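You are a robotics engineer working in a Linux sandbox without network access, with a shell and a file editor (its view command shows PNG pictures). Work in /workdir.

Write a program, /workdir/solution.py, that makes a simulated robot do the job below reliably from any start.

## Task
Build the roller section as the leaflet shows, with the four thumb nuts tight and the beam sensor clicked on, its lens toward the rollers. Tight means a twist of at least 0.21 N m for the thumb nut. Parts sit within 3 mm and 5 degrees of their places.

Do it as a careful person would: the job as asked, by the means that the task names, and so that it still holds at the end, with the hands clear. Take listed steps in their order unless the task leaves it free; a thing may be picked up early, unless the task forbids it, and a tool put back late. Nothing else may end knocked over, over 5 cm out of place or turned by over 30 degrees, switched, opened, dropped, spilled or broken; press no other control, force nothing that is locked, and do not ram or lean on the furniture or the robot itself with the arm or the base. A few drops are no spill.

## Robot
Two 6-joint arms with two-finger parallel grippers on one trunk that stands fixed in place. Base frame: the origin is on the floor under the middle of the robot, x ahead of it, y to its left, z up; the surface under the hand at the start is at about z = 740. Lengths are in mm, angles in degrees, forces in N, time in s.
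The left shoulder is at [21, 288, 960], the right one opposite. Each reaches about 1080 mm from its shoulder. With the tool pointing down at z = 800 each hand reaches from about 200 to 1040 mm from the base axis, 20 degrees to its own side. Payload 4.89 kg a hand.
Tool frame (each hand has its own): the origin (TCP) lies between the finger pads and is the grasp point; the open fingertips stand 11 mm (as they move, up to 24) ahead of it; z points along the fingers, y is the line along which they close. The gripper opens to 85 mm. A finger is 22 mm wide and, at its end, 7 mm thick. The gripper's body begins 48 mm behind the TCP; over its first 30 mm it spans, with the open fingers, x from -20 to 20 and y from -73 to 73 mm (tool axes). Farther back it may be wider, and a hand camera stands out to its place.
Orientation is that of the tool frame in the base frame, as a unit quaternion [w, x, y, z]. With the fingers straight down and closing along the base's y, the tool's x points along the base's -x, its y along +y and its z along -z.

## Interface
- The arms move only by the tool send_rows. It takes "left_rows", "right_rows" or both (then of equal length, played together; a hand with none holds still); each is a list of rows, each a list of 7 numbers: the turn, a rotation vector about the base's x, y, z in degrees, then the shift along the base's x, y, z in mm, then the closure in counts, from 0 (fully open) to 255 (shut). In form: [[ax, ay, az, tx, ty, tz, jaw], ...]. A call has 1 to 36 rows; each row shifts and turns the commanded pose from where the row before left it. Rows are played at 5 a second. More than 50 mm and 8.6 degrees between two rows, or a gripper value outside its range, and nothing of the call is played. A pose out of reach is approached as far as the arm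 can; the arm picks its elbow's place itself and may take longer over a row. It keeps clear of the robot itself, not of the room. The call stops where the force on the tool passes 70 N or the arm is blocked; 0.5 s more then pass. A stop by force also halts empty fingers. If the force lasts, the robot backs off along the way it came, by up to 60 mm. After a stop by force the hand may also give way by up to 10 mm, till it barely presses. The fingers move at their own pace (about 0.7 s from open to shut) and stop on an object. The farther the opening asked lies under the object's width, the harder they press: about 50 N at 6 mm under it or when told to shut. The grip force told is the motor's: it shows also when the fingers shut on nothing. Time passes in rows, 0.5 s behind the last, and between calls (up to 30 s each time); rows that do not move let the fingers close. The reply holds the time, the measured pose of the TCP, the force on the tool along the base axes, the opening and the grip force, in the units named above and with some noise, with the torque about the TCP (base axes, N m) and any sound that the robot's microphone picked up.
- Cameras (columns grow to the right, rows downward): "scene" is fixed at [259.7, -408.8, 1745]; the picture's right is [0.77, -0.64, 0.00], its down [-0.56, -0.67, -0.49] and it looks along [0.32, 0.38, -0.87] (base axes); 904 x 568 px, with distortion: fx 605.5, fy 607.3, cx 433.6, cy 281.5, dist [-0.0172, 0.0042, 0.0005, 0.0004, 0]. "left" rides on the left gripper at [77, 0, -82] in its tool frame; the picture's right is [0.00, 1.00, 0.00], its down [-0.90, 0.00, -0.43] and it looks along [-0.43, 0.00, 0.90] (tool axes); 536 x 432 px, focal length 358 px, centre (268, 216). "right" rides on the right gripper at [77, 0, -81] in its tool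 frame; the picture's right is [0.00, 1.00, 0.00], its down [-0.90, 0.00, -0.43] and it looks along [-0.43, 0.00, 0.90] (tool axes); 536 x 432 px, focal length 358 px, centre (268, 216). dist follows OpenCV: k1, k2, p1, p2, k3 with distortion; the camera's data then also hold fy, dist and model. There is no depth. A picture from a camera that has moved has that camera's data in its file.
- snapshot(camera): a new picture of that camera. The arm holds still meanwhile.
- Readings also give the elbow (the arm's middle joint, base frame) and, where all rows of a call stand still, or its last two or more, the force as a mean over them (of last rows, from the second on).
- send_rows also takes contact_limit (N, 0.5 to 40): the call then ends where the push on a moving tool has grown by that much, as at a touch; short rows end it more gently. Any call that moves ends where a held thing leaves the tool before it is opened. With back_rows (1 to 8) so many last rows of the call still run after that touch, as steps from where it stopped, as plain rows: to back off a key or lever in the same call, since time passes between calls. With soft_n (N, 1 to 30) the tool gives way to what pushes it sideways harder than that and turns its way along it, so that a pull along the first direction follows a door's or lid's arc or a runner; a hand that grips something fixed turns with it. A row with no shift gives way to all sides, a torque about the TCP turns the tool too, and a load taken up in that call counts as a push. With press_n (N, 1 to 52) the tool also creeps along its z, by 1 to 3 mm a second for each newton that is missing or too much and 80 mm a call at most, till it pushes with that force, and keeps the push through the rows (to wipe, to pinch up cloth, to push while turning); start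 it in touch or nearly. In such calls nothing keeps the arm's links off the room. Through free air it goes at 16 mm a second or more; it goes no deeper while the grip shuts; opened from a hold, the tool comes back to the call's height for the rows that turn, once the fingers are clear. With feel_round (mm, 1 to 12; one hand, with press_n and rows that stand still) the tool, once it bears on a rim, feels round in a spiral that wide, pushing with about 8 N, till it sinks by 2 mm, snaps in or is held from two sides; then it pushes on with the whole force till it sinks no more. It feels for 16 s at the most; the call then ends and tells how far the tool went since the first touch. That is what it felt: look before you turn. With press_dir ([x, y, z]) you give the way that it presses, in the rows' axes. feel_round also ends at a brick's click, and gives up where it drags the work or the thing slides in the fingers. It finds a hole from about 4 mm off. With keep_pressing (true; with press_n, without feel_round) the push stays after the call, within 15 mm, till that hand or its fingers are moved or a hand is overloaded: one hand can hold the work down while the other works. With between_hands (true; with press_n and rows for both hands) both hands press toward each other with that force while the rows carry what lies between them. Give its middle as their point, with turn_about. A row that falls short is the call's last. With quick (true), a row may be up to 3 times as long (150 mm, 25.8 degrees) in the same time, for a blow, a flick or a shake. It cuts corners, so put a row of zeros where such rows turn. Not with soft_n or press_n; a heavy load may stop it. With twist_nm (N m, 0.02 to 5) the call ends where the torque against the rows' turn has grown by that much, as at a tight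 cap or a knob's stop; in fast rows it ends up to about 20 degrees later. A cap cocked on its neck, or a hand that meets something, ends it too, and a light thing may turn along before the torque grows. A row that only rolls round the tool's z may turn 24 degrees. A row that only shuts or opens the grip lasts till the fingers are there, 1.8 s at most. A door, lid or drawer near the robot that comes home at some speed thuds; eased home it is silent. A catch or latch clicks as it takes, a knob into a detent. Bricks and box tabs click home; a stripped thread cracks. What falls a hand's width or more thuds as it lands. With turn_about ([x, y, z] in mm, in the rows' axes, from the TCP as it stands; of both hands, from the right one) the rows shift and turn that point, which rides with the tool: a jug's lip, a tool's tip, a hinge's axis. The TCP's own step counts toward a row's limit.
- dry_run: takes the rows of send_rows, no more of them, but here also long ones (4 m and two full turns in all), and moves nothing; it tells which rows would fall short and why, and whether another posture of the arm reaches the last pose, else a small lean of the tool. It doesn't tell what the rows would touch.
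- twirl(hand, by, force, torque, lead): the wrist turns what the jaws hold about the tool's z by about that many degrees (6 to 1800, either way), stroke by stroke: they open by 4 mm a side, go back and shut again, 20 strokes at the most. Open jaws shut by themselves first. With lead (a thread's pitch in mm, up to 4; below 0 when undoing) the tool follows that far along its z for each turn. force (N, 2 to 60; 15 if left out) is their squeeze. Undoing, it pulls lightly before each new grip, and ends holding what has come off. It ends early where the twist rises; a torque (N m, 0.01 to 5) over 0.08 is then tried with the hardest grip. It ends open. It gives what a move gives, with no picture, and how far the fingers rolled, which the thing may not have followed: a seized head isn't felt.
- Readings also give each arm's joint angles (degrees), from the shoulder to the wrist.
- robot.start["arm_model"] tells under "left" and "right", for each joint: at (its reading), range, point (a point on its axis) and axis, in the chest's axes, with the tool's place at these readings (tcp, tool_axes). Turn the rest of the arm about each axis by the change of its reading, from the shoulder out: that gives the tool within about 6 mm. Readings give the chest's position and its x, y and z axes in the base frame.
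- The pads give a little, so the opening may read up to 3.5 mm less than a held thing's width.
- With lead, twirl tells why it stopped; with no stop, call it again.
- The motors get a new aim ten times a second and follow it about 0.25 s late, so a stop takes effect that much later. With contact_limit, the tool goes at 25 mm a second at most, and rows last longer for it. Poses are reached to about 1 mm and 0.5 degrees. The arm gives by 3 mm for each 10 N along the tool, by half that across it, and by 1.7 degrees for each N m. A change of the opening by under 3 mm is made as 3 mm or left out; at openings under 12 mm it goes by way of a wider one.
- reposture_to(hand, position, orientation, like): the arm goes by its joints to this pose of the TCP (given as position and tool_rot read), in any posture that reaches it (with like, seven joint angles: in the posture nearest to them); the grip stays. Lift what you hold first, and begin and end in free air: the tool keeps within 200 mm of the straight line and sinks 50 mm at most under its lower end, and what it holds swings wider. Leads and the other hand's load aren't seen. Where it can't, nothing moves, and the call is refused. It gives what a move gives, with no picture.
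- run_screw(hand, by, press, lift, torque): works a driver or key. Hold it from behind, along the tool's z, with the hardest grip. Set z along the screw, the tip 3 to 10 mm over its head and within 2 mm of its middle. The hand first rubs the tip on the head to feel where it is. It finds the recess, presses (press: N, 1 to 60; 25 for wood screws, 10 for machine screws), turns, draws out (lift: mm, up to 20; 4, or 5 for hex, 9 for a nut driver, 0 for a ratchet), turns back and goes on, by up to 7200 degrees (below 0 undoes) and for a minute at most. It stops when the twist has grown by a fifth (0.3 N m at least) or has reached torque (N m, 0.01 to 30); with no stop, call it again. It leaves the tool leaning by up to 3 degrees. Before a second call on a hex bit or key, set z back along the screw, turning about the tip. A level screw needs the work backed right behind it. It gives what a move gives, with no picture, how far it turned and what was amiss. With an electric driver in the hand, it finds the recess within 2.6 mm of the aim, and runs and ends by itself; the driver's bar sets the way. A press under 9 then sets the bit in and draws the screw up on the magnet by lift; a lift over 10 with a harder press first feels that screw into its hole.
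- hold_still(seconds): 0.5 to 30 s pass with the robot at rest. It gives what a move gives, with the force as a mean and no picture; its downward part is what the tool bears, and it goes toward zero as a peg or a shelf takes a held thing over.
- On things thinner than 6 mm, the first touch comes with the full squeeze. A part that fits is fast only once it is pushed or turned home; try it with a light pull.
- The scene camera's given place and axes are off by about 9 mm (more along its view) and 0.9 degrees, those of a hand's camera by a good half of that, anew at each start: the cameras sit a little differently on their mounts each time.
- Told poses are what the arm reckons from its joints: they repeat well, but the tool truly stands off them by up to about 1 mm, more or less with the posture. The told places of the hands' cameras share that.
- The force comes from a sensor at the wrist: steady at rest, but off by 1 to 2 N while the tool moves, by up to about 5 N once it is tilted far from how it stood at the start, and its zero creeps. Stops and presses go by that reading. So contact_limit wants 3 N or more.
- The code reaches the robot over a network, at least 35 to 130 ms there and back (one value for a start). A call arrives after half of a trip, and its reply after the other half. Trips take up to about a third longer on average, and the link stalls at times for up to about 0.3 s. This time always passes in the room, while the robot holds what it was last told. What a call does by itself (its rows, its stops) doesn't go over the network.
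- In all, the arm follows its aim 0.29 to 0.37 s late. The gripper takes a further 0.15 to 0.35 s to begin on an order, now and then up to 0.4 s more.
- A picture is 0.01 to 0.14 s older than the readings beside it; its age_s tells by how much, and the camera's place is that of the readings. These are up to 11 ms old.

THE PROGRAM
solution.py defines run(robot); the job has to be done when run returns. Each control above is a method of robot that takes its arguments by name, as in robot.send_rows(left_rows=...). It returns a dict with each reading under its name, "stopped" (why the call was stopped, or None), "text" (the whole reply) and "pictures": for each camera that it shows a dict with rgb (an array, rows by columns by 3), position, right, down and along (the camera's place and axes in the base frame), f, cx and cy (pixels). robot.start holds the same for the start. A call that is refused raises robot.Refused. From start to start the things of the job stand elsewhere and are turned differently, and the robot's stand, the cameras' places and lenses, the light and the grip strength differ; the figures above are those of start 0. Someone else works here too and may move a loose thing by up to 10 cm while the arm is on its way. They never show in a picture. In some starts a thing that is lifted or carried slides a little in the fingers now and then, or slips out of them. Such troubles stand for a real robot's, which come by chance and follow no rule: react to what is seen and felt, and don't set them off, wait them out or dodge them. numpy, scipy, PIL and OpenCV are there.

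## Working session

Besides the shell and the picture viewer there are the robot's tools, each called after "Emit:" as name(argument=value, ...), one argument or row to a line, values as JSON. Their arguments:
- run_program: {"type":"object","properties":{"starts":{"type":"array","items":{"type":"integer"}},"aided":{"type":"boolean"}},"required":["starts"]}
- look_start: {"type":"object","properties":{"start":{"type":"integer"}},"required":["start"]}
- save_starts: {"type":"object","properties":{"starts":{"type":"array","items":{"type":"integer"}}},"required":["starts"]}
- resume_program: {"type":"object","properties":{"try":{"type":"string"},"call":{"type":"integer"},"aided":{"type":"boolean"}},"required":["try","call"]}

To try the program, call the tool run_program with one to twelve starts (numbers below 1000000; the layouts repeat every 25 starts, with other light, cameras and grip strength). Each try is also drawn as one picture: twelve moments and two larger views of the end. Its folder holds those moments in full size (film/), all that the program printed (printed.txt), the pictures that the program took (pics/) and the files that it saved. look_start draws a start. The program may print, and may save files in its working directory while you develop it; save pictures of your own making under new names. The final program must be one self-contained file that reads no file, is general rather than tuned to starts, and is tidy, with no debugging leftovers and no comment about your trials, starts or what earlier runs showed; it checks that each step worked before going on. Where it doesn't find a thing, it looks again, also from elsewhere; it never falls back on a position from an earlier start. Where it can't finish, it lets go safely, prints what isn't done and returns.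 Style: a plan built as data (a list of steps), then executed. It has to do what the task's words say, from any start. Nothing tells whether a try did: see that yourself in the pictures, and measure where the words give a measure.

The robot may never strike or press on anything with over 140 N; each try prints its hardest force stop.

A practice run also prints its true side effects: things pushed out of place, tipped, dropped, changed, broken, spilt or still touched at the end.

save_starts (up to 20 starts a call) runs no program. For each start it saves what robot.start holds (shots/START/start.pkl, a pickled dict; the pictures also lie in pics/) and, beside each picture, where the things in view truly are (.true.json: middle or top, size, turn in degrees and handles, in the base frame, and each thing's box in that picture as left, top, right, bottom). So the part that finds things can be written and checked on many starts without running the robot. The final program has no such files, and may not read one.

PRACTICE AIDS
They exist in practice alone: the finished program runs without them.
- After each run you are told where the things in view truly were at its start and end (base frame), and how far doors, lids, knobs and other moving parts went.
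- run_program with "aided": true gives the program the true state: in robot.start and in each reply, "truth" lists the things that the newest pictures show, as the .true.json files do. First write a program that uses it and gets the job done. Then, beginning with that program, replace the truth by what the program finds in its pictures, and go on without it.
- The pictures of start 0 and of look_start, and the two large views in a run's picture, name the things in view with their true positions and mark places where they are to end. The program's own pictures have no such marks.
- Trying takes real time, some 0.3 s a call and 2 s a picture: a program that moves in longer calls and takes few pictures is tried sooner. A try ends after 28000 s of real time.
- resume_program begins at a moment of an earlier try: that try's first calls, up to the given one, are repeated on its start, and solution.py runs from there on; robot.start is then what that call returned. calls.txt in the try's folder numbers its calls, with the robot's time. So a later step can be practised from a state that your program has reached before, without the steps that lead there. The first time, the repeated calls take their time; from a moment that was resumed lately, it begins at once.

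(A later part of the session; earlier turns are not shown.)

```bash
cd /workdir/dev; cat src/10_head.py src/25_parts.py src/30_view.py
```

```text
"""Builds the roller section of the leaflet with two arms and their hand cameras.

Lengths are in mm, angles in degrees, forces in N. A pose is a 4 x 4 matrix.
"""
import itertools
import math
from collections import Counter, namedtuple
from functools import cached_property, lru_cache

import cv2
import numpy as np
from scipy.ndimage import maximum_filter1d
from scipy.spatial import cKDTree
from scipy.spatial.transform import Rotation

X, Y, Z = np.eye(3)


# ------------------------------------------------------------------------------------ poses

def pose(turn=None, at=(0, 0, 0)):
    result = np.eye(4)
    if turn is not None:
        result[:3, :3] = turn
    result[:3, 3] = at
    return result


def shift(x=0.0, y=0.0, z=0.0):
    return pose(at=(x, y, z))


def turn(axis, degrees=1.0):
    return pose(Rotation.from_rotvec(np.asarray(axis, float) * degrees, degrees=True).as_matrix())


def inverse(p):
    return pose(p[:3, :3].T, -p[:3, :3].T @ p[:3, 3])


def apply(p, points):
    return np.asarray(points, float) @ p[:3, :3].T + p[:3, 3]


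def moved(p, by):
    """The pose p shifted along the base axes."""
    return pose(p[:3, :3], p[:3, 3] + by)


def turn_vector(matrix):
    return Rotation.from_matrix(matrix[:3, :3]).as_rotvec(degrees=True)


def nudged(p, step):
    """The pose p shifted and turned along its own axes by six small amounts."""
    return p @ pose(turn(step[3:])[:3, :3], step[:3])


def offset(start, end):
    """The six amounts by which start has to be nudged to become end."""
    between = inverse(start) @ end
    return np.r_[between[:3, 3], turn_vector(between)]


def heading(vector):
    return math.degrees(math.atan2(vector[1], vector[0]))


def unit(vector):
    return vector / (np.linalg.norm(vector, axis=-1, keepdims=True) + 1e-12)


def flat(x, y, z, yaw):
    return shift(x, y, z) @ turn(Z, yaw)


def spaced(low, high, step):
    return np.linspace(low, high, math.ceil((high - low) / step) + 1)


def ramp(values, low, high):
    return np.clip((values - low) / (high - low), 0, 1)


# ------------------------------------------------------------------------------------ the parts
# The frame's x runs from the sensor's end to the end stop, its y toward the sensor's side, and
# its origin lies on the table. Every other part has its origin in its middle and x along itself.

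TABLE = 740.0
SLOTS = [-147.0 + 42 * i for i in range(8)]
SIDE_Y, SIDE_TOP, SLOT_FLOOR = 84.5, 46.0, 32.0
STUD_X, STUD_TOP = 126.0, 97.4
STOP_X, STOP_FLOOR = 174.0, 16.0
PEG_X, PEG_TOP = -177.0, 58.0
LENS = [(0, 13, 6), (0, 13, 9), (-3, 13, 7), (3, 13, 7)]


def frame_shape():
    solids = []
    gaps = [(x - 4.3, x + 4.3) for x in SLOTS] + [(STOP_X - 3.45, STOP_X + 3.45)]
    ends = [-190] + [x for gap in gaps for x in gap] + [190]
    for y in (-SIDE_Y, SIDE_Y):
        across = (y - 8, y + 8)
        solids.append(box((-190, 190), across, (4, STOP_FLOOR)))
        solids.append(box((-190, gaps[-1][0]), across, (STOP_FLOOR, SLOT_FLOOR)))
        for a, b in zip(ends[::2], ends[1::2]):
            cut_a, cut_b = (2 if abs(x) < 190 else 0.01 for x in (a, b))
            tooth = [(STOP_FLOOR, a), (SIDE_TOP - cut_a, a), (SIDE_TOP, a + cut_a),
                     (SIDE_TOP, b - cut_b), (SIDE_TOP - cut_b, b), (STOP_FLOOR, b)]
            solids.append(Solid(tooth, 1, *across))
        solids += [cylinder((x, y), radius, 2, *z) for x in (-STUD_X, STUD_X)
                   for radius, z in ((3, (SIDE_TOP, STUD_TOP - 1.5)), (2.1, (STUD_TOP - 1.5, STUD_TOP)))]
    solids += [box((x - 15, x + 15), (8 - SIDE_Y, SIDE_Y - 8), (4, 12)) for x in (-160, 0, 160)]
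    solids.append(box((PEG_X - 4, PEG_X + 4), (SIDE_Y - 4, SIDE_Y + 4), (SIDE_TOP, PEG_TOP)))
    return Shape(solids, spacing=4.0)


def roller_shape():
    steps = ((12.5, 71.3), (10.4, 75), (4, 88.5))
    return Shape([cylinder((0, 0), radius, 0, -half, half) for radius, half in steps], spacing=2.0,
                 shiny=[(side * x, 0, 0) for x in (80, 82, 84, 86) for side in (-1, 1)])


def holes(level):
    return [edge for x in (-STUD_X, STUD_X) for edge in mark(circle((x, 0), 3.8), 2, level, 1)]


def nut_shape():
    corners = circle((0, 0), 1, 16) * np.tile([12.4, 14.0], 8)[:, None]
    lobes = [Solid(corners[(i + np.array([0, 1, 2, 8, 9, 10])) % 16], 2, -3.3, 7) for i in (0, 2, 4, 6)]
    hub, bush = cylinder((0, 0), 7.4, 2, -7.3, -3.3), Solid(circle((0, 0), 2, 4), 2, -8, 8, edged=False)
    rings = [mark(circle((0, 0), radius), 2, 8 * side, side) for radius in (5.15, 2.9) for side in (-1, 1)]
    return Shape([*lobes, hub, bush], sum(rings, []), spacing=1.5, shiny=[(x, y, 8) for x, y in circle((0, 0), 4, 8)])


def sensor_shape():
    socket = mark([(-4.3, -4.3), (4.3, -4.3), (4.3, 4.3), (-4.3, 4.3)], 2, -19.5, -1)
    return Shape([box((-10.5, 10.5), (-12.5, 12.5), (-19.5, 19.5))], socket, spacing=1.5)


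ROLLER_CAPS = Shape([box(x, (-9, 9), (0, 1)) for x in ((-76, -71.5), (71.5, 76))])
ROLLER_GLEAM = Shape([box((-70, 70), (-6, 6), (0, 1))])
NUT_BUSH = Shape([cylinder((0, 0), 5.2, 2, 0, 1)])
SHAPES = {
    'frame': frame_shape(),
    'lane roller': roller_shape(),
    'brake roller': roller_shape(),
    'keeper bar': Shape([box((-160, 160), (-8, 8), (-4, 4))], holes(4)),
    'guide rail': Shape([box((-160, 160), (-8, 8), (0, 14))]
                        + [box((x - 12, x + 12), (-8, 8), (-14, 0)) for x in (-STUD_X, STUD_X)], holes(14)),
    'thumb nut': nut_shape(),
    'end stop': Shape([box((-74, 74), (-9, 9), (-27.5, 27.5)), box((-91, 91), (-3, 3), (-27.5, 16))]),
    'beam sensor': sensor_shape(),
    'tray': Shape([box((-90, 90), (-100, 100), (0, 4.5))]
                  + [box(x, (-100, 100), (4.5, 28)) for x in ((-90, -78), (78, 90))]),
    'leaflet': Shape([Solid([(0, 0), (187, 0), (146, 258)], 0, -210, 210)], spacing=8.0),
}


# ------------------------------------------------------------------------------------ pictures

def tip_lead(width):
    """How far the fingertips stand ahead of the TCP at an opening."""
    return float(np.interp(width, (0, 16, 30, 45, 60, 72, 86), (24.0, 23.9, 23.2, 21.5, 18.7, 15.6, 11.0)))


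def finger_shadow(width):
    """Boxes in the tool frame that cover all of the gripper that its own camera sees."""
    inner, tip = width / 2, tip_lead(width)
    solids = []
    for side in (-1, 1):
        for half_x, thickness, z in ((11, 8, (-40, 0)), (9, 16, (-45, -12)), (20, 60, (-90, -38))):
            y = sorted((side * inner, side * (inner + thickness)))
            solids.append(box((-half_x, half_x), y, (tip + z[0], tip + z[1]), edged=False))
    return Shape(solids)


# How much a pixel looks like a kind of thing. Its light is 1 and its two tints are 0 on the bare bench.
LOOKS = {
    'bench': lambda light, red, gold: ramp(light, 0.62, 0.75) * ramp(-np.maximum(abs(red), abs(gold)), -0.09, -0.05),
    'frame': lambda light, red, gold: ramp(-red - gold, 0.27, 0.4),
    'tray': lambda light, red, gold: ramp(gold, 0.04, 0.1) * ramp(-gold, -0.4, -0.3) * ramp(-red, -0.3, -0.2),
    'leaflet': lambda light, red, gold: ramp(0.3 * (light - 1) - red - gold, 0.04, 0.14) * ramp(light, 0.8, 0.95),
    'lane roller': lambda light, red, gold: (ramp(-red - gold, 0.04, 0.12) * ramp(red + gold, -0.45, -0.33)
                                             * ramp(light, 0.5, 0.7)),
    'brake roller': lambda light, red, gold: ramp(red, 0.15, 0.3) * ramp(gold, 0.04, 0.11) * ramp(-gold, -0.4, -0.3),
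    'keeper bar': lambda light, red, gold: (ramp(0.3 * (light - 1) - red - gold, 0.06, 0.18) * ramp(light, 0.8, 1)
                                            * ramp(red + gold, -0.4, -0.3)),
    'guide rail': lambda light, red, gold: ramp(gold - 0.8 * red, 0.1, 0.22) * ramp(red, -0.25, -0.15),
    'thumb nut': lambda light, red, gold: (ramp(-light - 2 * (red + gold), -0.75, -0.45)
                                           * ramp(red + gold, -0.45, -0.32)),
    'bright': lambda light, red, gold: ramp(light, 0.7, 1.0),
    'black': lambda light, red, gold: cv2.GaussianBlur(ramp(-light, -0.55, -0.25), (0, 0), 1),
    'end stop': lambda light, red, gold: ramp(red, 0.25, 0.45) * ramp(-gold, -0.14, -0.07),
    'beam sensor': lambda light, red, gold: ramp(-red, 0.16, 0.3) * ramp(gold, -0.12, -0.03),
}


def picture_layer(method):
    """A property that is kept for the few views used last, since it is as large as a picture."""
    return property(lru_cache(6)(method))


class View:
    """A picture of a hand camera. The camera's pose is the tool's, followed by the hand's mount."""

    def __init__(self, picture, tool, width, hand):
        self.rgb = picture['rgb']
        self.f, self.centre = picture['f'], np.array([picture['cx'], picture['cy']]) - 0.5
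        self.size = np.array(self.rgb.shape[1::-1])
        self.tool, self.hand = tool, hand
        self.fingers = Body('fingers', tool, finger_shadow(width))

    @property
    def camera(self):
        return self.tool @ self.hand.mount

    @property
    def eye(self):
        return self.camera[:3, 3]

    def project(self, points):
        local = apply(inverse(self.camera), points)
        return self.f * local[..., :2] / np.maximum(local[..., 2:], 1.0) + self.centre

    def bench_spots(self):
        """Where the rays through the picture's blocks of 4 x 4 pixels meet the bench."""
        pixels = np.stack(np.meshgrid(*(np.arange(1.5, size, 4) for size in self.size)), -1)
        rays = np.dstack([(pixels - self.centre) / self.f, np.ones(pixels.shape[:2])]) @ self.camera[:3, :3].T
        return self.eye + rays * ((TABLE - self.eye[2]) / np.minimum(rays[..., 2:], -1e-3))

    @cached_property
    def uncovered(self):
        """1 where the fingers are not in the way, else 0."""
        mask = np.ones(self.size[::-1], np.uint8)
        for solid in self.fingers.shape.solids:
            corners = self.project(apply(self.tool, solid.corners)).clip(-1e4, 1e4)
            cv2.fillConvexPoly(mask, cv2.convexHull(corners.astype(np.int32)), 0)
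        return cv2.erode(mask, np.ones((13, 13), np.uint8))

    @cached_property
    def bench_colour(self):
        spots, colours = self.bench_spots(), self.smooth[2::4, 2::4]
        r, g, b = np.moveaxis(colours + 1, 2, 0)
        bench = (self.uncovered[2::4, 2::4] > 0) & (abs(spots[..., 0] - 820) < 320) & (abs(spots[..., 1]) < 620)
        beige = bench & (abs(r / g - 1.13) < 0.17) & (abs(b / g - 0.84) < 0.14) & (g > 60)
        return np.median(colours[beige if beige.sum() > 100 else g > 0], 0)

    def steepness(self):
        """A weight for each pixel that falls off quickly as its ray leaves the vertical."""
        weights = unit(self.bench_spots() - self.eye)[..., 2].astype(np.float32) ** 12
        return cv2.resize(weights, tuple(self.size)) * self.uncovered

    @picture_layer
    def smooth(self):
        return cv2.GaussianBlur(self.rgb.astype(np.float32), (0, 0), 0.7)

    @picture_layer
    def tints(self):
        """Light, red over green and green over blue, all against the colour of the bench."""
        r, g, b = (layer / level for layer, level in zip(cv2.split(self.smooth), self.bench_colour))
        most = np.maximum(np.maximum(r, g), b) + 0.08
        return (r + g + b) / 3, (r - g) / most, (g - b) / most

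    @picture_layer
    def grain(self):
        """The direction of the picture's edges, as cosine and sine of twice their angle; 0 where it is plain."""
        root = np.sqrt(self.smooth + 10)
        x, y = (cv2.Sobel(root, -1, *order, scale=1 / 8) for order in ((1, 0), (0, 1)))
        xx, xy, yy = (sum(cv2.split(a * b)) for a, b in ((x, x), (x, y), (y, y)))
        return np.dstack([xx - yy, 2 * xy]) / (xx + yy + 0.4)[..., None]

    @lru_cache(6)
    def likeness(self, kind):
        return cv2.morphologyEx(LOOKS[kind](*self.tints), cv2.MORPH_CLOSE, np.ones((3, 3), np.uint8))

    def shows(self, points, others=(), border=4):
        pixels = self.project(points)
        seen = ((pixels >= border) & (pixels < self.size - 1 - border)).all(1)
        for body, grow in [(self.fingers, 2.0)] + [(other, 1.0) for other in others if other.kind != 'tray']:
            which = np.flatnonzero(seen)
            seen[which] = ~body.hides(self.eye, points[which], -grow)
        return seen


def sample(image, pixels):
    pixels = pixels.astype(np.float32)
    return cv2.remap(image, pixels[..., 0], pixels[..., 1], cv2.INTER_LINEAR, borderMode=cv2.BORDER_REPLICATE)


class Edges:
    """Points along those edges of a body that a picture should show, to be sought in it.

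    Slope tells by how many pixels each moves across its edge per mm. The three ways of seeking
    set by how many pixels it misses the picture's edge, and how clear that edge is (0 to 1).
    """

    def __init__(self, view, body, others=()):
        local, ways, outs = body.shape.outline(apply(inverse(body.pose), view.eye))
        points = apply(body.pose, local)
        pixels = view.project(points)
        along = view.project(apply(body.pose, local + 0.1 * ways)) - pixels
        keep = view.shows(points, others) & (np.linalg.norm(along, axis=1) > 0.02)
        self.view, self.body = view, body
        self.local, self.ways, self.points, self.pixels = local[keep], ways[keep], points[keep], pixels[keep]
        self.outs, self.along = outs[keep] @ body.pose[:3, :3].T, unit(along[keep])
        self.across = self.along[:, ::-1] * (-1, 1)
        moves = [(view.project(self.points + 0.1 * axis) - self.pixels) / 0.1 for axis in (X, Y, Z)]
        self.slope = np.stack([(move * self.across).sum(1) for move in moves], 1)
        self.miss, self.weight = np.zeros((2, keep.sum()))
        self.counted = np.ones(keep.sum(), bool)
        doubled = (self.along @ (1, 1j)) ** 2
        prevailing = (doubled * doubled.sum().conj()).real > 0
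        self.lengthwise = np.abs(self.ways[:, 0]) > 0.7 if body.shape.long else prevailing

    def seek(self, image, reach, strength_of, clear):
        if not self.counted.any():
            return self
        steps = np.arange(-reach - 1.0, reach + 1.01, 0.5)
        lines = self.pixels[:, None] + steps[None, :, None] * self.across[:, None]
        profile = sum(sample(image, lines + s * self.along[:, None]) for s in (-1, 0, 1)) / 3
        strength = strength_of(profile[:, 2:] - profile[:, :-2]) / clear
        peak = (strength[:, 1:-1] >= strength[:, :-2]) & (strength[:, 1:-1] > strength[:, 2:])
        merit = np.minimum(strength[:, 1:-1], 3) * peak * np.exp(-0.8 * (steps[2:-2] / reach) ** 2)
        best = merit.argmax(1) + 1
        before, top, after = (strength[np.arange(len(best)), best + k] for k in (-1, 0, 1))
        self.miss = steps[best + 1] + 0.25 * np.clip((before - after) / (before - 2 * top + after - 1e-9), -1, 1)
        self.weight = np.clip(top - 0.25, 0, 1) * (merit.max(1) > 0) * self.counted
        return self

    def by_colour(self, reach):
        """Seeks the silhouette where the body's colour ends."""
        outward = np.sign((self.slope * self.outs).sum(1))
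        self.counted = outward != 0
        return self.seek(self.view.likeness(self.body.kind), reach, lambda change: -change * outward[:, None], 0.12)

    def by_contrast(self, reach):
        """Seeks the nearest clear edge. Edges that blur into a neighbour are left out."""
        i, j = cKDTree(self.pixels).query_pairs(5.0, output_type='ndarray').T
        gap = np.abs(((self.pixels[i] - self.pixels[j]) * self.across[i]).sum(1))
        close = (gap > 0.6) & (gap < 2.4) & (np.abs((self.along[i] * self.along[j]).sum(1)) > 0.97)
        self.counted[i[close]] = self.counted[j[close]] = False
        return self.seek(self.view.smooth, reach, lambda change: np.linalg.norm(change, axis=2), 16.0)

    def ends(self):
        """For each end of a long body, or for all of a small one: its edge points and its shiny points."""
        shape = self.body.shape
        for end in (-1, 1) if shape.long else (0,):
            begins = 0.76 * abs(end) * shape.high[0]
            group, shiny = (end * points[:, 0] >= begins for points in (self.local, shape.shiny))
            if group.sum() > 15:
                yield group, shape.shiny[shiny]

    def by_pattern(self, reach):
        """Seeks the pattern of each end as a whole."""
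        shifts = np.array(list(itertools.product(range(-reach, reach + 1), repeat=2)))
        for group, shiny in self.ends():
            fits = self.agreement(group, shifts)
            spots = self.view.project(apply(self.body.pose, shiny))
            dullness = ramp(-sample(self.view.tints[0], spots[:, None] + shifts), -1.0, -0.5).mean(0)
            best = (fits - 0.2 * dullness - 0.05 * ((shifts / reach) ** 2).sum(1)).argmax()
            self.miss[group], self.weight[group] = self.across[group] @ shifts[best], ramp(fits[best], 0.1, 0.4)
        return self

    def agreement(self, group, shifts):
        """How well the picture's edges run along those of a group of points, at each shift."""
        u, v = self.across[group].T
        grain = sample(self.view.grain, self.pixels[group, None] + shifts)
        fits = (grain * np.c_[u * u - v * v, 2 * u * v][:, None]).sum(2)
        lengthwise = self.lengthwise[group]
        return sum(fits[part].sum(0) / (part.sum() + 1) for part in (lengthwise, ~lengthwise)) / 2

    def equations(self, axes, softness):
        """Weighted rows that tie a nudge of the pose 'axes' to the misses."""
        slope, arm = self.slope @ axes[:3, :3], apply(inverse(axes), self.points)
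        weight = np.sqrt(self.weight / (1 + (self.miss / softness) ** 2))
        return np.c_[slope, np.radians(np.cross(arm, slope))] * weight[:, None], self.miss * weight


def rounds(way, *reaches):
    return tuple((way, reach) for reach in reaches)


FINE = rounds(Edges.by_contrast, 3, 2, 2)
```

```bash
cd /workdir/dev; cat src/60_cell.py; sed -n 1,160p src/70_work.py
```

```text
# ------------------------------------------------------------------------------------ the work cell

# Places of the left hand for looking over the bench, as x, y, z and pitch; the right hand's are mirrored.
PARKED = (450, 480, 1100)
FAR_LOOKS = ((*PARKED, 0), (740, 480, 1090, 0), (880, 330, 1040, 10), (720, 130, 1070, 0), (470, 130, 1100, 0))
NEAR_LINES = ((570, (90, 300, 510), 960, -8), (740, (510, 300, 90), 970, -8), (900, (90, 300, 510), 970, 0))
NEAR_LOOKS = tuple((x, y, z, pitch) for x, ys, z, pitch in NEAR_LINES for y in ys)


class Cell:
    """The two hands, what is known to stand on the bench, and how the hands get about over it."""

    def __init__(self, robot):
        self.link = Link(robot)
        self.hands = [Hand(self.link, 'left'), Hand(self.link, 'right')]
        self.frame, self.others, self.seats, self.top = None, [], {}, None

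    @property
    def bodies(self):
        return [self.frame, *self.others] if self.frame else []

    def loose(self, *kinds):
        return [body for body in self.others if body.kind in kinds and body.loose]

    def over_frame(self, part):
        return (np.abs(apply(inverse(self.frame.pose) @ part.pose, part.shape.filling)[:, :2]) < (187, 89)).all(1).any()

    def planner(self, coming=()):
        return Planner(self.hands, [*self.bodies, *coming], self.top)

    def seat(self, part):
        """Notes that the part now belongs to the frame."""
        part.loose, self.seats[part] = False, inverse(self.frame.pose) @ part.pose

    def seated_at(self, seat):
        return next((part for part, at in self.seats.items() if np.linalg.norm((at - seat)[:3, 3]) < 10), None)

    def locked_in(self, part):
        return any(sinks_into(part, 12 * Z, other) > 1 for other in self.seats if other is not part)

    def forget(self, part):
        self.others = [body for body in self.others if body is not part]
        self.seats.pop(part, None)

    def move_frame(self, to):
        self.frame.pose = to
        for body, seat in self.seats.items():
            body.pose = to @ seat

    def way_round(self, start, end):
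        """Spots by which the shortest way between two points keeps off the rollers."""
        def length(via):
            line = apply(inverse(self.frame.pose), [start, *via, end])[:, :2]
            crosses = (np.abs(np.linspace(line[:-1], line[1:], 40)) < (190, 75)).all(2).sum()
            return np.linalg.norm(np.diff(line, axis=0), axis=1).sum() + 100 * crosses

        corners = apply(self.frame.pose, list(itertools.product((-235, 235), (-120, 120), [0])))
        ways = (via for count in range(3) for via in itertools.permutations(corners, count))
        return [spot[:2] for spot in min(ways, key=length)]

    def travel(self, hand, goal, load=None):
        """Takes a hand, and what it carries, to a pose: low over the bench, but clear of everything on the way.

        There is room for the load to slide and pivot in the fingers. Small parts go round the rollers,
        between which they would be lost if they fell.
        """
        room = Room([body for body in self.bodies if body is not load], BENCH, (22.0,), 4.0)
        points, via = [finger_points(0, round(hand.width)), BODY_POINTS], ()
        if load:
            own, slide = np.vstack([load.shape.corners, load.shape.filling[::7]]), 60 * load.shape.long
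            for side in (-1, 1):
                points += [apply(hand.held @ shift(side * slide), own), apply(turn(Y, side * 9) @ hand.held, own)]
        if load and not load.shape.long:
            via = self.way_round(*((tool @ hand.held)[:3, 3] for tool in (hand.tool, goal)))
        points, way = np.vstack(points), hand.way_to(goal, via)
        heights = np.maximum(room.maps[0], TABLE + 40)

        def clearing(tools):
            return np.array([tool[2, 3] + room.overlap(apply(tool, points), heights) for tool in tools])

        def raised(levels):
            return [hand.pulled_in(moved(tool, max(0.0, level - tool[2, 3]) * Z)) for tool, level in zip(way, levels)]

        needs = clearing(way)
        needs = maximum_filter1d(np.maximum(needs, clearing(raised([needs.max()] * len(way)))), 3)
        levels = np.minimum(np.maximum.accumulate(needs), np.maximum.accumulate(needs[::-1])[::-1])
        across = raised(levels)
        up = hand.upright_way(way[0], levels[0]) if levels[0] > way[0][2, 3] else []
        down = hand.upright_way(goal, levels[-1])[-2::-1] + [goal] if levels[-1] > goal[2, 3] else []
        stopped = hand.go(*up, *across[1:], *down, rest=2)
        if stopped:
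            raise Trouble(f'the {hand.name} hand was stopped on its way: {stopped}')

    def park(self, hand):
        goal = pointing(np.multiply(PARKED, (1, hand.side, 1)))
        if np.abs(hand.tool - goal).max() > 5:
            self.travel(hand, goal)

    def use(self, hand):
        """Leaves the bench to one hand."""
        self.park(next(other for other in self.hands if other is not hand))

    def look(self, hand, tools):
        self.use(hand)
        hand.set_opening(85)
        views = []
        for tool in tools:
            self.travel(hand, hand.pulled_in(tool, 8.0))
            views.append(hand.snap())
        return views

    def sweep(self, places):
        return [view for hand in self.hands
                for view in self.look(hand, [pointing((x, y * hand.side, z), 0, pitch) for x, y, z, pitch in places])]

    def look_at(self, body, yaws, pitch=0.0):
        """Pictures of a body from those of some directions that the nearer hand can manage."""
        hand = self.hands[int(body.at[1] < 0)]
        tools = [hand.looking_at(body.at, 215 + 0.6 * body.radius, yaw, pitch)
                 for yaw in sorted((yaw + 180) % 360 - 180 for yaw in yaws)]
        return self.look(hand, [tool for tool in tools if hand.strain(hand.pulled_in(tool, 8.0)) < math.inf
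                                and hand.posture(tool).stretch < FULL_STRETCH + 80])

    def look_round(self, body):
        return self.look_at(body, level_heading(body.pose) + np.array([-125, -55, 55, 125]))

    def stays(self, part, views):
        """Whether a part shows in its place: in the pictures, or else in more from all round it."""
        return lies_there(part, views, self.bodies) or lies_there(part, self.look_round(part), self.bodies)

    def find_frame(self, views):
        for place in spot(views, 'frame', []):
            return Body('frame', place)
        raise Trouble('the frame is not to be seen')

    def calibrate_cameras(self, views):
        """Finds the frame, and from it how each camera sits. Gives the pictures taken for that."""
        rough, taken, poses = self.find_frame(views), [], []
        self.frame = rough
        for hand in self.hands:
            target = np.r_[rough.at[:2], TABLE + 40] + (0, 50 * hand.side, 0)
            own = self.look(hand, [hand.looking_at(target - (back, 0, 0), 290, yaw * hand.side, pitch)
                                   for yaw, pitch, back in ((0, 0, 0), (75, -10, 40), (-75, 20, 40))])
            taken += own
            own = [view for view in views if view.hand is hand][-2:] + own
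            frame = Body('frame', poses[0] if poses else rough.pose)
            calibrate(hand, own, frame)
            frame.pose = right_way_round(frame, own)
            calibrate(hand, own, frame)
            if belief(frame, own) < BELIEVED:
                raise Trouble('the frame does not match the pictures')
            poses.append(frame.pose)
        self.frame.pose = nudged(poses[0], offset(*poses) / 2)
        return taken

    def follow_frame(self, views):
        """Finds the frame again, wherever it stands now."""
        frame = Body('frame', self.frame.pose)
        fit(frame, best_views(frame, views, 4), LYING, list(self.seats))
        if belief(frame, best_views(frame, views, 4), list(self.seats)) < BELIEVED:
            frame = self.find_frame(views)
            if frame.pose[:3, 0] @ self.frame.pose[:3, 0] < 0:
                frame.pose = frame.pose @ turn(Z, 180)
            fit(frame, best_views(frame, views, 4), LYING, (), BY_COLOUR + FINE)
        self.move_frame(frame.pose)

    def missing(self, kind):
        return SEARCH[kind].count - sum(body.kind == kind for body in self.bodies)

    def hunt(self, kind, views):
        """Looks closely at the likeliest places of a missing part till it shows. Tells whether it did."""
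        for guess in find_anywhere(views, kind, self.bodies)[:3]:
            views += self.look_round(guess)
            refine(guess, views, self.bodies, FALLEN / 3)
            rivals = near(guess, find_anywhere(views, kind, self.bodies), -guess.radius)
            for part in distinct([guess, *rivals], self.bodies, BELIEVED):
                self.others.append(part)
                return True
        return False

    def hunt_all(self, views):
        for kind in PARTS:
            while self.missing(kind) and self.hunt(kind, views):
                pass

    def survey(self):
        """Looks over the whole bench and hunts, if need be from nearer, for parts that are not where they were.

        A part counts as gone from its seat if it does not show there, but somewhere else.
        """
        views, first = self.sweep(FAR_LOOKS), self.top is None
        if first:
            views += self.calibrate_cameras(views)
        else:
            self.follow_frame(views)
        for body in list(self.others):
            if body not in self.seats and confirm(body, views, self.bodies) < BELIEVED:
                self.forget(body)
        for kind in filter(self.missing, SEARCH if first else FIXTURES):
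            self.others += find(views, kind, self.missing(kind), self.bodies)
        self.hunt_all(views)
        if any(map(self.missing, PARTS)):
            views += self.sweep(NEAR_LOOKS)
            self.hunt_all(views)
        for part in list(self.seats):
            in_doubt = not (self.missing(part.kind) or self.locked_in(part) or self.stays(part, views))
            if in_doubt and self.hunt(part.kind, views):
                self.forget(part)
        for sensor in self.loose('beam sensor'):
            orient(sensor, views)
        self.top = bench_top(views, self.others)


# ------------------------------------------------------------------------------------ handling parts

SNAG, SHOULDER = (2.5, 0.22), 12
SLIPS = [shift(z=20) @ slip @ shift(z=-20)
         for slip in (shift(), shift(x=7), shift(x=-7), shift(z=6), turn(Y, 7), turn(Y, -7))]
SLIDES = [side * length for length in range(16, 110, 11) for side in (-1, 1)]


def snags(hand, free):
    """Whether a held part bears on something. At one end of a long part that shows mostly in the torque."""
    return (abs(hand.load - free) > SNAG).any()


def passes_mouth(hand, entry, level, free):
    return hand.lower(level + entry.mouth - 4, entry.touch, rest=3) < 2.5 and not snags(hand, free)


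def gets_down(hand, entry, level):
    return hand.lower(level, entry.touch, beyond=3) < 2.5


def onto_bench(hand, entry, level, _):
    return hand.lower(level, entry.touch, beyond=4) < 8


def into_slots(hand, entry, level, free):
    return passes_mouth(hand, entry, level, free) and gets_down(hand, entry, level)


def onto_studs(hand, entry, level, free):
    """The studs have shoulders below their tops, over which a bar has to be wiggled."""
    if not passes_mouth(hand, entry, level, free):
        return False
    hand.lower(level + entry.mouth - SHOULDER + 2, entry.touch)
    for radius in (2.0, 1.6, 1.2):
        hand.wiggle(radius, 6)
        for wider in (2.6, 1.8, 3.2, 2.4):
            if snags(hand, free):
                hand.wiggle(wider)
        if snags(hand, free):
            return False
    for _ in range(3):
        if gets_down(hand, entry, level):
            return True
        hand.wiggle(1.6)
    return False


def onto_peg(hand, entry, level, _):
    if not gets_down(hand, entry, level):
        hand.press(6, feel_round=3)
    return abs(hand.tool[2, 3] - level) < 2.5


# How a part goes into its seat: the way down, which tells whether it got there, from how high, how far
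# aside it has to be for the camera to see the seat, how true its ends have to be, the height at which
# they enter, the force that ends the way down, and how far above its seat it then rests.
Entry = namedtuple('Entry', 'descend hover peek tolerance mouth touch rest')
ENTRIES = {
    'lane roller': Entry(into_slots, 30, 0, 0.8, 13, 8, 0),
    'brake roller': Entry(into_slots, 30, 0, 0.8, 13, 8, 0),
    'keeper bar': Entry(onto_studs, 58, 28, 0.45, 48, 10, 0),
    'guide rail': Entry(onto_studs, 50, 28, 0.45, 40, 10, 0),
    'thumb nut': Entry(onto_peg, 36, 0, 0.4, None, 4, 5.5),
    'end stop': Entry(into_slots, 42, 0, 0.8, 29, 10, 0),
    'beam sensor': Entry(onto_peg, 24, 0, 0.45, None, 5, 1.2),
}
ON_BENCH = Entry(onto_bench, 30, 0, 3.0, None, 5, 0)
SEARCH_STEPS = ((0, 0, 0), (0, 0, 0), (0.7, 0, 0), (-0.7, 0, 0), (0, 0.7, 0), (0, -0.7, 0))
DRAG_PRESS = 6
FRAME_PLAY = np.array([1, 1, 0.3, 0.05, 0.05, 0.2])
HELD_FAST, SLID = np.array([1, 0.3, 0.15, 0.1, 0.1, 0.2]), np.array([5, 0.3, 4, 0.5, 4, 0.5])


def holds(move):
    return move.hand.jaw == 255 and abs(move.hand.width - move.grasp.width) < 3


def check_grip(move):
    if not holds(move):
        raise Trouble(f'the {move.part.kind} is not between the fingers')


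def sight(cell, move):
    """Brings the open fingers over the part and finds just how it lies, if need be in pictures from all round it."""
    hand, part, before = move.hand, move.part, move.part.pose

    def approach():
        cell.use(hand)
        hand.set_opening(move.pick.opening)
        cell.travel(hand, hand.pulled_in(moved(part.pose @ move.pick.twin @ move.grasp.tool, 65 * Z)))

    approach()
    if confirm(part, [hand.snap()], cell.bodies) < 0.3:
        part.pose = before
        if refine(part, cell.look_round(part), cell.bodies, FALLEN / 3) < BELIEVED:
            raise Trouble(f'the {part.kind} is not where it was')
        approach()


def take(cell, move):
    """Looks at the part, grips it and lifts it. Gives up if the look calls for another grasp."""
    hand, part, grasp, pick = move.hand, move.part, move.grasp, move.pick
    before, others = part.pose, [body for body in cell.bodies if body is not part]
    sight(cell, move)
    if strayed(part, before) > 2.5:
        room, same = Room(others, around(part.at, 400)), grasp._replace(taken=[(pick.twin, 0)])
        if best_hold(hand, same, part.pose, room, True).cost > pick.cost + 6:
            return False
    tool = part.pose @ pick.twin @ grasp.tool
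    hand.go(moved(tool, 26 * Z), rest=1)
    hand.settle(moved(tool, 26 * Z), [(0, 0, 20)], 0.6 if pick.cost > 4 else 1.5)
    free = hand.load
    if hand.lower(tool[2, 3], 6) < 2.5:
        hand.grip(0)
    if not holds(move):
        hand.failed_at.append(tool)
        hand.grip(pick.opening)
        raise Trouble(f'the fingers do not get round the {part.kind}')
    hand.held = shift(*(inverse(hand.tool) @ tool)[:3, 3] * (1, 0, 1)) @ inverse(grasp.tool)
    if cell.over_frame(part):
        aside = way_out(part, apply(tool, finger_points(grasp.width, round(grasp.width))), others)
        if aside.any():
            hand.go(moved(hand.tool, aside), step=4, rest=1, contact_limit=10)
        draw_back(hand, tool[2, 3] + 50, free)
    else:
        hand.rise(25)
    check_grip(move)
    return True


def sight_in_hand(move, view):
    """Notes how the part sits in the fingers: about as before, unless the picture shows that it has slid or pivoted.

    Tells whether it sits well enough to be fitted.
    """
    part, held, fits = move.part, move.hand.held, []
    long = part.shape.long
    leeway = SLID if long else in_own_axes(SLID, inverse(move.grasp.tool))
    guesses = [(held, leeway if long else in_own_axes(HELD_FAST, inverse(move.grasp.tool)), 5, 0)]
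    guesses += [(slip @ held, leeway, 14, 0.2) for slip in SLIPS]
    guesses += [(held @ shift(slide), leeway, 14, 0.2 + abs(slide) / 1000) for slide in SLIDES if long]
    for guess, leeway, reach, doubt in guesses:
        seen = Body(part.kind, view.tool @ guess)
        fit(seen, [view], leeway, (), rounds(Edges.by_contrast, reach, (reach + 4) // 2, 4) + FINE)
        for _ in range(2 * long):
            fit(seen, [view], leeway, (), rounds(Edges.by_contrast, 5) + FINE)
        fits.append(((support(seen, [view]) or 0) + belief(seen, [view]) - doubt, inverse(view.tool) @ seen.pose))
        if fits[-1][0] > 1.3:
            break
    part.trust, seen = max(fits, key=lambda entry: entry[0])
    if part.trust > 0.6:
        move.hand.held = seen
    part.pose = view.tool @ move.hand.held
    return part.trust > (1.0 if long else 0.6) and abs(apply(move.grasp.tool @ seen, (0, 0, 0))[0]) < 15


def sight_frame(cell, view, held_part):
```

```bash
cd /workdir/dev; sed -n 216,369p src/70_work.py; cat src/80_job.py
```

```text
def draw_off(hand, grasp):
    hand.grip(grasp.width + 2 * RELAY_GAP)
    hand.go(hand.tool @ shift(z=-110))


def pass_on(cell, move):
    """Holds the part out to the other hand and leaves it to that. Gives the move as that hand goes on with it."""
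    giver, part, (taker, grasp, twin) = move.hand, move.part, move.place
    cell.travel(giver, move.goal @ inverse(giver.held), part)
    check_grip(move)
    sight_in_hand(move, giver.snap())
    giving = (giver.tool @ inverse(move.grasp.tool), move.grasp)
    if not keep_apart(giving, (part.pose @ twin, grasp), room=MEETING_ROOM / 2):
        raise Trouble(f'the {part.kind} has slid too far in the fingers')
    onward, tool = move._replace(hand=taker, grasp=grasp), part.pose @ twin @ grasp.tool
    taker.set_opening(grasp.width + 2 * RELAY_GAP)
    cell.travel(taker, tool @ shift(z=-110))
    if not (taker.go(tool @ shift(z=-35)) or taker.go(tool, step=4, rest=1, contact_limit=6)):
        taker.grip(0)
    if not holds(onward):
        draw_off(taker, grasp)
        raise Trouble(f'the {taker.name} hand does not get hold of the {part.kind}')
    taker.held = inverse(grasp.tool)
    draw_off(giver, move.grasp)
    return onward


def drag(cell, move):
    """Presses the shut fingers on a part, draws it along and finds it again."""
    hand, part = move.hand, move.part
    cell.use(hand)
    hand.set_opening(0)
    cell.travel(hand, moved(move.tool, 25 * Z))
    hand.failed_at.append(move.tool)
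    if hand.lower(move.tool[2, 3], 4, beyond=4) > 4:
        raise Trouble(f'the fingers do not get onto the {part.kind}')
    count = min(32, 6 + int(np.linalg.norm(move.by) / 5))
    hand.send([np.zeros(6)] * 4 + [np.r_[0, 0, 0, move.by / count]] * count, press_n=DRAG_PRESS, press_dir=[0, 0, -1])
    hand.rise(45)
    cell.forget(part)
    if not cell.hunt(part.kind, cell.look_round(Body(part.kind, move.goal))):
        raise Trouble(f'the {part.kind} is lost from sight')


def let_go(move):
    move.hand.grip(move.place.opening)
    move.hand.rise(45)


def lay_in(cell, move):
    """Lets go and checks in a picture, and if need be in more from elsewhere, that the part stays."""
    let_go(move)
    if not cell.stays(move.part, [move.hand.snap()]):
        raise Trouble(f'the {move.part.kind} has not stayed in its place')


def click_on(cell, move):
    """Presses the sensor onto its peg, harder and harder till it snaps in."""
    for force in (20, 32, 44, 52, 52):
        if 'snap' not in cell.link.sounds:
            move.hand.press(force)
    if 'snap' not in cell.link.sounds:
        move.hand.rise(30)
        raise Trouble('the sensor does not click on')
    move.part.pose = moved(move.part.pose, -ENTRIES[move.part.kind].rest * Z)
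    lay_in(cell, move)


# ------------------------------------------------------------------------------------ tightening

SNUG, TIGHT = 0.2, 0.45
THREAD_PITCH, MOST_TURNS, NUT_OPENING = 1.0, 10, 38
Stroke = namedtuple('Stroke', 'cost hand grasp start span')


def best_stroke(cell, nut):
    """The hand, the grasp and the range of angles at which a nut on its stud is best turned."""
    room = Room([body for body in cell.bodies if body is not nut], around(nut.at, 400))
    phases, strokes = [nut.pose @ turn(Z, -22.5 * i) for i in range(16)], []
    for hand, grasp in itertools.product(cell.hands, grasps_of(nut.kind)):
        costs = np.array([best_hold(hand, grasp._replace(put=[(shift(), 0)]), at, room, False, MOST_TILT[nut.kind]).cost
                          for at in phases])
        rolls = np.array([hand.posture(at @ grasp.tool).roll for at in phases])
        cost = grasp.cost + np.linalg.norm(hand.tool[:3, 3] - nut.at) / 300
        for first, count in itertools.product(range(0, 16, 2), range(2, 14, 2)):
            passed = np.arange(first, first + count + 1) % 16
            if np.abs(np.diff(rolls[passed])).max() < 90:
                total = cost + costs[passed].max() + 10 / count
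                strokes.append(Stroke(total, hand, grasp, phases[first], 22.5 * count))
    if cheapest(strokes).cost == math.inf:
        raise Trouble('there is no room to turn the nut')
    return cheapest(strokes)


def turn_once(stroke, axis):
    """One stroke about the vertical through a point. Gives how far it went and whether the nut is tight.

    Once the nut is snug the stroke goes on in small steps, between which the twist is read at rest.
    """
    hand = stroke.hand
    step = 22.5 if -hand.tool[2, 2] > 0.995 else 7.5

    def twist():
        return hand.reading('ft_torque')[2] + np.cross(hand.tool[:3, 3] - axis, hand.reading('contact_force'))[2] / 1000

    def spin(degrees, sink=0.0, **options):
        count = max(1, math.ceil(abs(degrees) / step))
        return hand.send([np.array([0, 0, degrees, 0, 0, -sink]) / count] * count, quick=True,
                         turn_about=[*map(float, axis - hand.tool[:3, 3])], **options)

    def angle():
        return (heading((stroke.start @ stroke.grasp.tool)[:3, 1]) - heading(hand.tool[:3, 1]) + 40) % 360 - 40

    idle, tight = twist(), False
    hand.grip(0)
    if abs(hand.width - stroke.grasp.width) > 3:
        raise Trouble('the nut is not between the fingers')
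    spin(-stroke.span, 1.5, twist_nm=SNUG)
    for _ in range(int((stroke.span - angle()) / 5)):
        spin(-5)
        if twist() - idle > TIGHT:
            tight = True
            break
    hand.grip(NUT_OPENING)
    done = angle()
    if not tight:
        spin(done)
    return done, tight


def run_down(cell, nut, seat):
    """Turns a nut down its stud stroke by stroke till it is tight, and checks that it is right down."""
    stroke, turns = best_stroke(cell, nut), 0.0
    hand, tool = stroke.hand, stroke.start @ stroke.grasp.tool
    height = cell.seats[nut][2, 3] - seat[2, 3]
    cell.use(hand)
    hand.set_opening(NUT_OPENING)
    cell.travel(hand, moved(tool, 24 * Z))
    if hand.lower(tool[2, 3] + 3, 6) > 2.5:
        raise Trouble('something is in the way at the nut')
    while turns < MOST_TURNS:
        start = moved(tool, -min(height, THREAD_PITCH * turns) * Z)
        hand.go(moved(start, 3 * Z), start, step=8, rest=1)
        done, tight = turn_once(stroke, nut.at)
        turns += done / 360
        if tight:
            nut.pose = moved(stroke.start @ turn(Z, -done), -height * Z)
            cell.seat(nut)
            hand.rise(45)
            if not cell.stays(nut, [hand.snap()]):
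                raise Trouble('the nut jams before it is right down')
            return
    raise Trouble('the nut does not get tight')


# ------------------------------------------------------------------------------------ the job

# A step does something with a part of a kind, whose seat is given in the frame's axes.
Step = namedtuple('Step', 'title action kind seat finish')
ATTEMPTS, MOST_MOVES, BRAKE_SLOT = 7, 10, 6


def carry(cell, move, step=None):
    """Makes one move: to the seat of a step, or else to a free spot of the bench.

    After any trouble the part is laid down, if it is still held, and has to be found anew.
    """
    origin = move.part.pose
    try:
        if isinstance(move, Drag):
            drag(cell, move)
        elif take(cell, move):
            cell.link.sounds = ''
            if isinstance(move.place, Relay):
                move, origin = pass_on(cell, move), None
                set_down(cell, move, origin)
            else:
                put(cell, move, step and step.seat)
                if step:
                    step.finish(cell, move)
                    cell.seat(move.part)
                else:
                    let_go(move)
    except Trouble:
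        cell.forget(move.part)
        if isinstance(move, Move) and holds(move):
            set_down(cell, move, origin)
        raise


def set_down(cell, move, origin):
    """Lays a held part on a free spot, or else back where it came from."""
    cell.use(move.hand)
    offer = cell.planner().without(move.part).stage_offer(move.part.kind)
    _, goal, place = offer(move.hand, [grasp is move.grasp for grasp in grasps_of(move.part.kind)].index(True))
    if not place and origin is None:
        raise Trouble(f'there is no room to put the {move.part.kind} down')
    move = move._replace(goal=goal, place=place) if place else move._replace(goal=origin, place=move.pick)
    put(cell, move)
    let_go(move)


def parts_for(cell, step):
    """The loose parts that may serve a step, or just one of them if it lies on the frame."""
    parts = cell.loose(step.kind)
    if not parts:
        raise Trouble(f'no loose {step.kind} is to be seen')
    if step.kind == 'beam sensor':
        lens = parts[0].pose[:3, 1]
        orient(parts[0], cell.look_at(parts[0], heading(lens) + np.array([200, 20]), 10) if abs(lens[2]) < 0.5 else [])
    lying_on = sorted(filter(cell.over_frame, parts), key=lambda part: -part.at[2])
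    return [part for part in lying_on if sits_in(cell, part, step)] or lying_on[:1] or parts


def sits_in(cell, part, step):
    """Whether a part that counts as loose has in fact come to rest in the step's seat."""
    miss = inverse(cell.frame.pose @ step.seat) @ part.pose
    if step.finish is click_on and not (miss[0, 0] > 0.99 and 'snap' in cell.link.sounds):
        return False
    aligned = miss[2, 2] > 0.998 and (not part.shape.long or abs(miss[0, 0]) > 0.9997)
    return aligned and np.linalg.norm(miss[:2, 3]) < 2.5 and -2 < miss[2, 3] < ENTRIES[step.kind].rest + 2


def fit_part(cell, step, _):
    """Brings a part to the step's seat, by way of the bench if it needs another grasp or more room."""
    for _ in range(MOST_MOVES):
        parts, goal, planner = parts_for(cell, step), cell.frame.pose @ step.seat, cell.planner()
        for part in parts:
            if sits_in(cell, part, step):
                return cell.seat(part)
        strays = (part for part in cell.loose(*PARTS) if part not in parts and cell.over_frame(part))
        move = cheapest(map(planner.aside_move, strays)) or planner.next_move(parts, goal)
        if not move:
            raise Trouble(f'no grasp brings a {step.kind} to its place')
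        carry(cell, move, step if move.goal is goal else None)
        if not move.part.loose:
            return
    raise Trouble(f'the {step.kind} takes too many moves')


def fetch_early(cell, step, coming):
    """Brings a part out from behind the frame now, if the parts that go on before it would wall it in."""
    before = itertools.takewhile(lambda other: other.kind != step.kind, (s for s in coming if s.action is fit_part))
    later = cell.planner([Body(other.kind, cell.frame.pose @ other.seat) for other in before])
    parts, goal = cell.loose(step.kind), cell.frame.pose @ step.seat
    move = later.first_move(parts, goal) if parts else None
    if parts and not (move and move.pick.cost < 6):
        move = cell.planner().first_move(parts, goal, later) or cell.planner().relay_move(parts)
        if move:
            carry(cell, move)


def tighten(cell, step, _):
    """Tightens the nut in the step's seat. After any trouble it has to be found, and maybe put on, anew."""
    nut = cell.seated_at(step.seat)
    try:
        run_down(cell, nut, step.seat)
    except Trouble:
        cell.forget(nut)
        raise


def look_over(cell, *_):
    cell.survey()


def build_plan():
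    """The leaflet's steps, in its order."""
    def fitting(title, kind, x, y, z, yaw=0, finish=lay_in):
        return Step(title, fit_part, kind, flat(x, y, z, yaw), finish)

    def looking(title):
        return Step(title, look_over, None, None, None)

    sides = (('far', SIDE_Y), ('near', -SIDE_Y))
    nuts = [fitting(f'{side} {end} thumb nut', 'thumb nut', x, y, 90)
            for side, y in sides for end, x in (('left', -STUD_X), ('right', STUD_X))]
    stop = fitting('end stop', 'end stop', STOP_X, 0, 43.5, 90)
    sensor = fitting('beam sensor', 'beam sensor', PEG_X, SIDE_Y, 66, 180, click_on)
    return [
        looking('parts found'),
        *(fitting(f'lane roller in slot {slot}', 'lane roller', x, 0, 36, 90)
          for slot, x in enumerate(SLOTS, 1) if slot != BRAKE_SLOT),
        fitting(f'brake roller in slot {BRAKE_SLOT}', 'brake roller', SLOTS[BRAKE_SLOT - 1], 0, 36, 90),
        *(step._replace(title=f'{step.title} within reach', action=fetch_early) for step in (stop, sensor)),
        looking('rollers checked'),
        *(fitting(f'{side} keeper bar', 'keeper bar', 0, y, 50) for side, y in sides),
        *(fitting(f'{side} guide rail', 'guide rail', 0, y, 68) for side, y in sides),
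        *(step for nut in nuts for step in (nut, nut._replace(title=f'{nut.title} tight', action=tighten))),
        stop,
        sensor,
        looking('section checked'),
    ]


def get_clear(hand):
    """Lowers onto the bench what the hand may still hold, lets go and rises."""
    if hand.jaw == 255 and hand.width > 3:
        hand.lower(TABLE + 20, 5)
    if hand.tool[2, 3] < TABLE + 200:
        hand.grip(hand.width + 8)
        hand.rise(45)


def open_steps(cell, plan, done):
    """The steps that are still to do. A step is open again if its part has left its seat."""
    done -= {step.title for step in plan if step.action in (fit_part, tighten) and not cell.seated_at(step.seat)}
    return [step for step in plan if step.title not in done]


def execute(cell, plan):
    """Takes the steps in turn. After any trouble it looks the bench over and goes on. Gives the steps left undone."""
    done, failures, in_doubt = set(), Counter(), False
    while (steps := open_steps(cell, plan, done)) and failures[steps[0].title] < ATTEMPTS:
        step = steps[0]
        try:
            if in_doubt:
                for hand in cell.hands:
                    get_clear(hand)
                if step.action is not look_over:
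                    cell.survey()
                in_doubt = False
            else:
                step.action(cell, step, steps[1:])
                done.add(step.title)
        except Trouble as trouble:
            print(f'{step.title}: {trouble}')
            failures[step.title] += 1
            in_doubt = True
    return steps


def run(robot):
    cell = Cell(robot)
    undone = [step.title for step in execute(cell, build_plan()) if step.action in (fit_part, tighten)]
    print('Not done: ' + ', '.join(undone) if undone else 'The roller section is built.')
    for hand in cell.hands:
        try:
            get_clear(hand)
            cell.park(hand)
        except Trouble as trouble:
            print(f'The {hand.name} hand is not parked: {trouble}')
```

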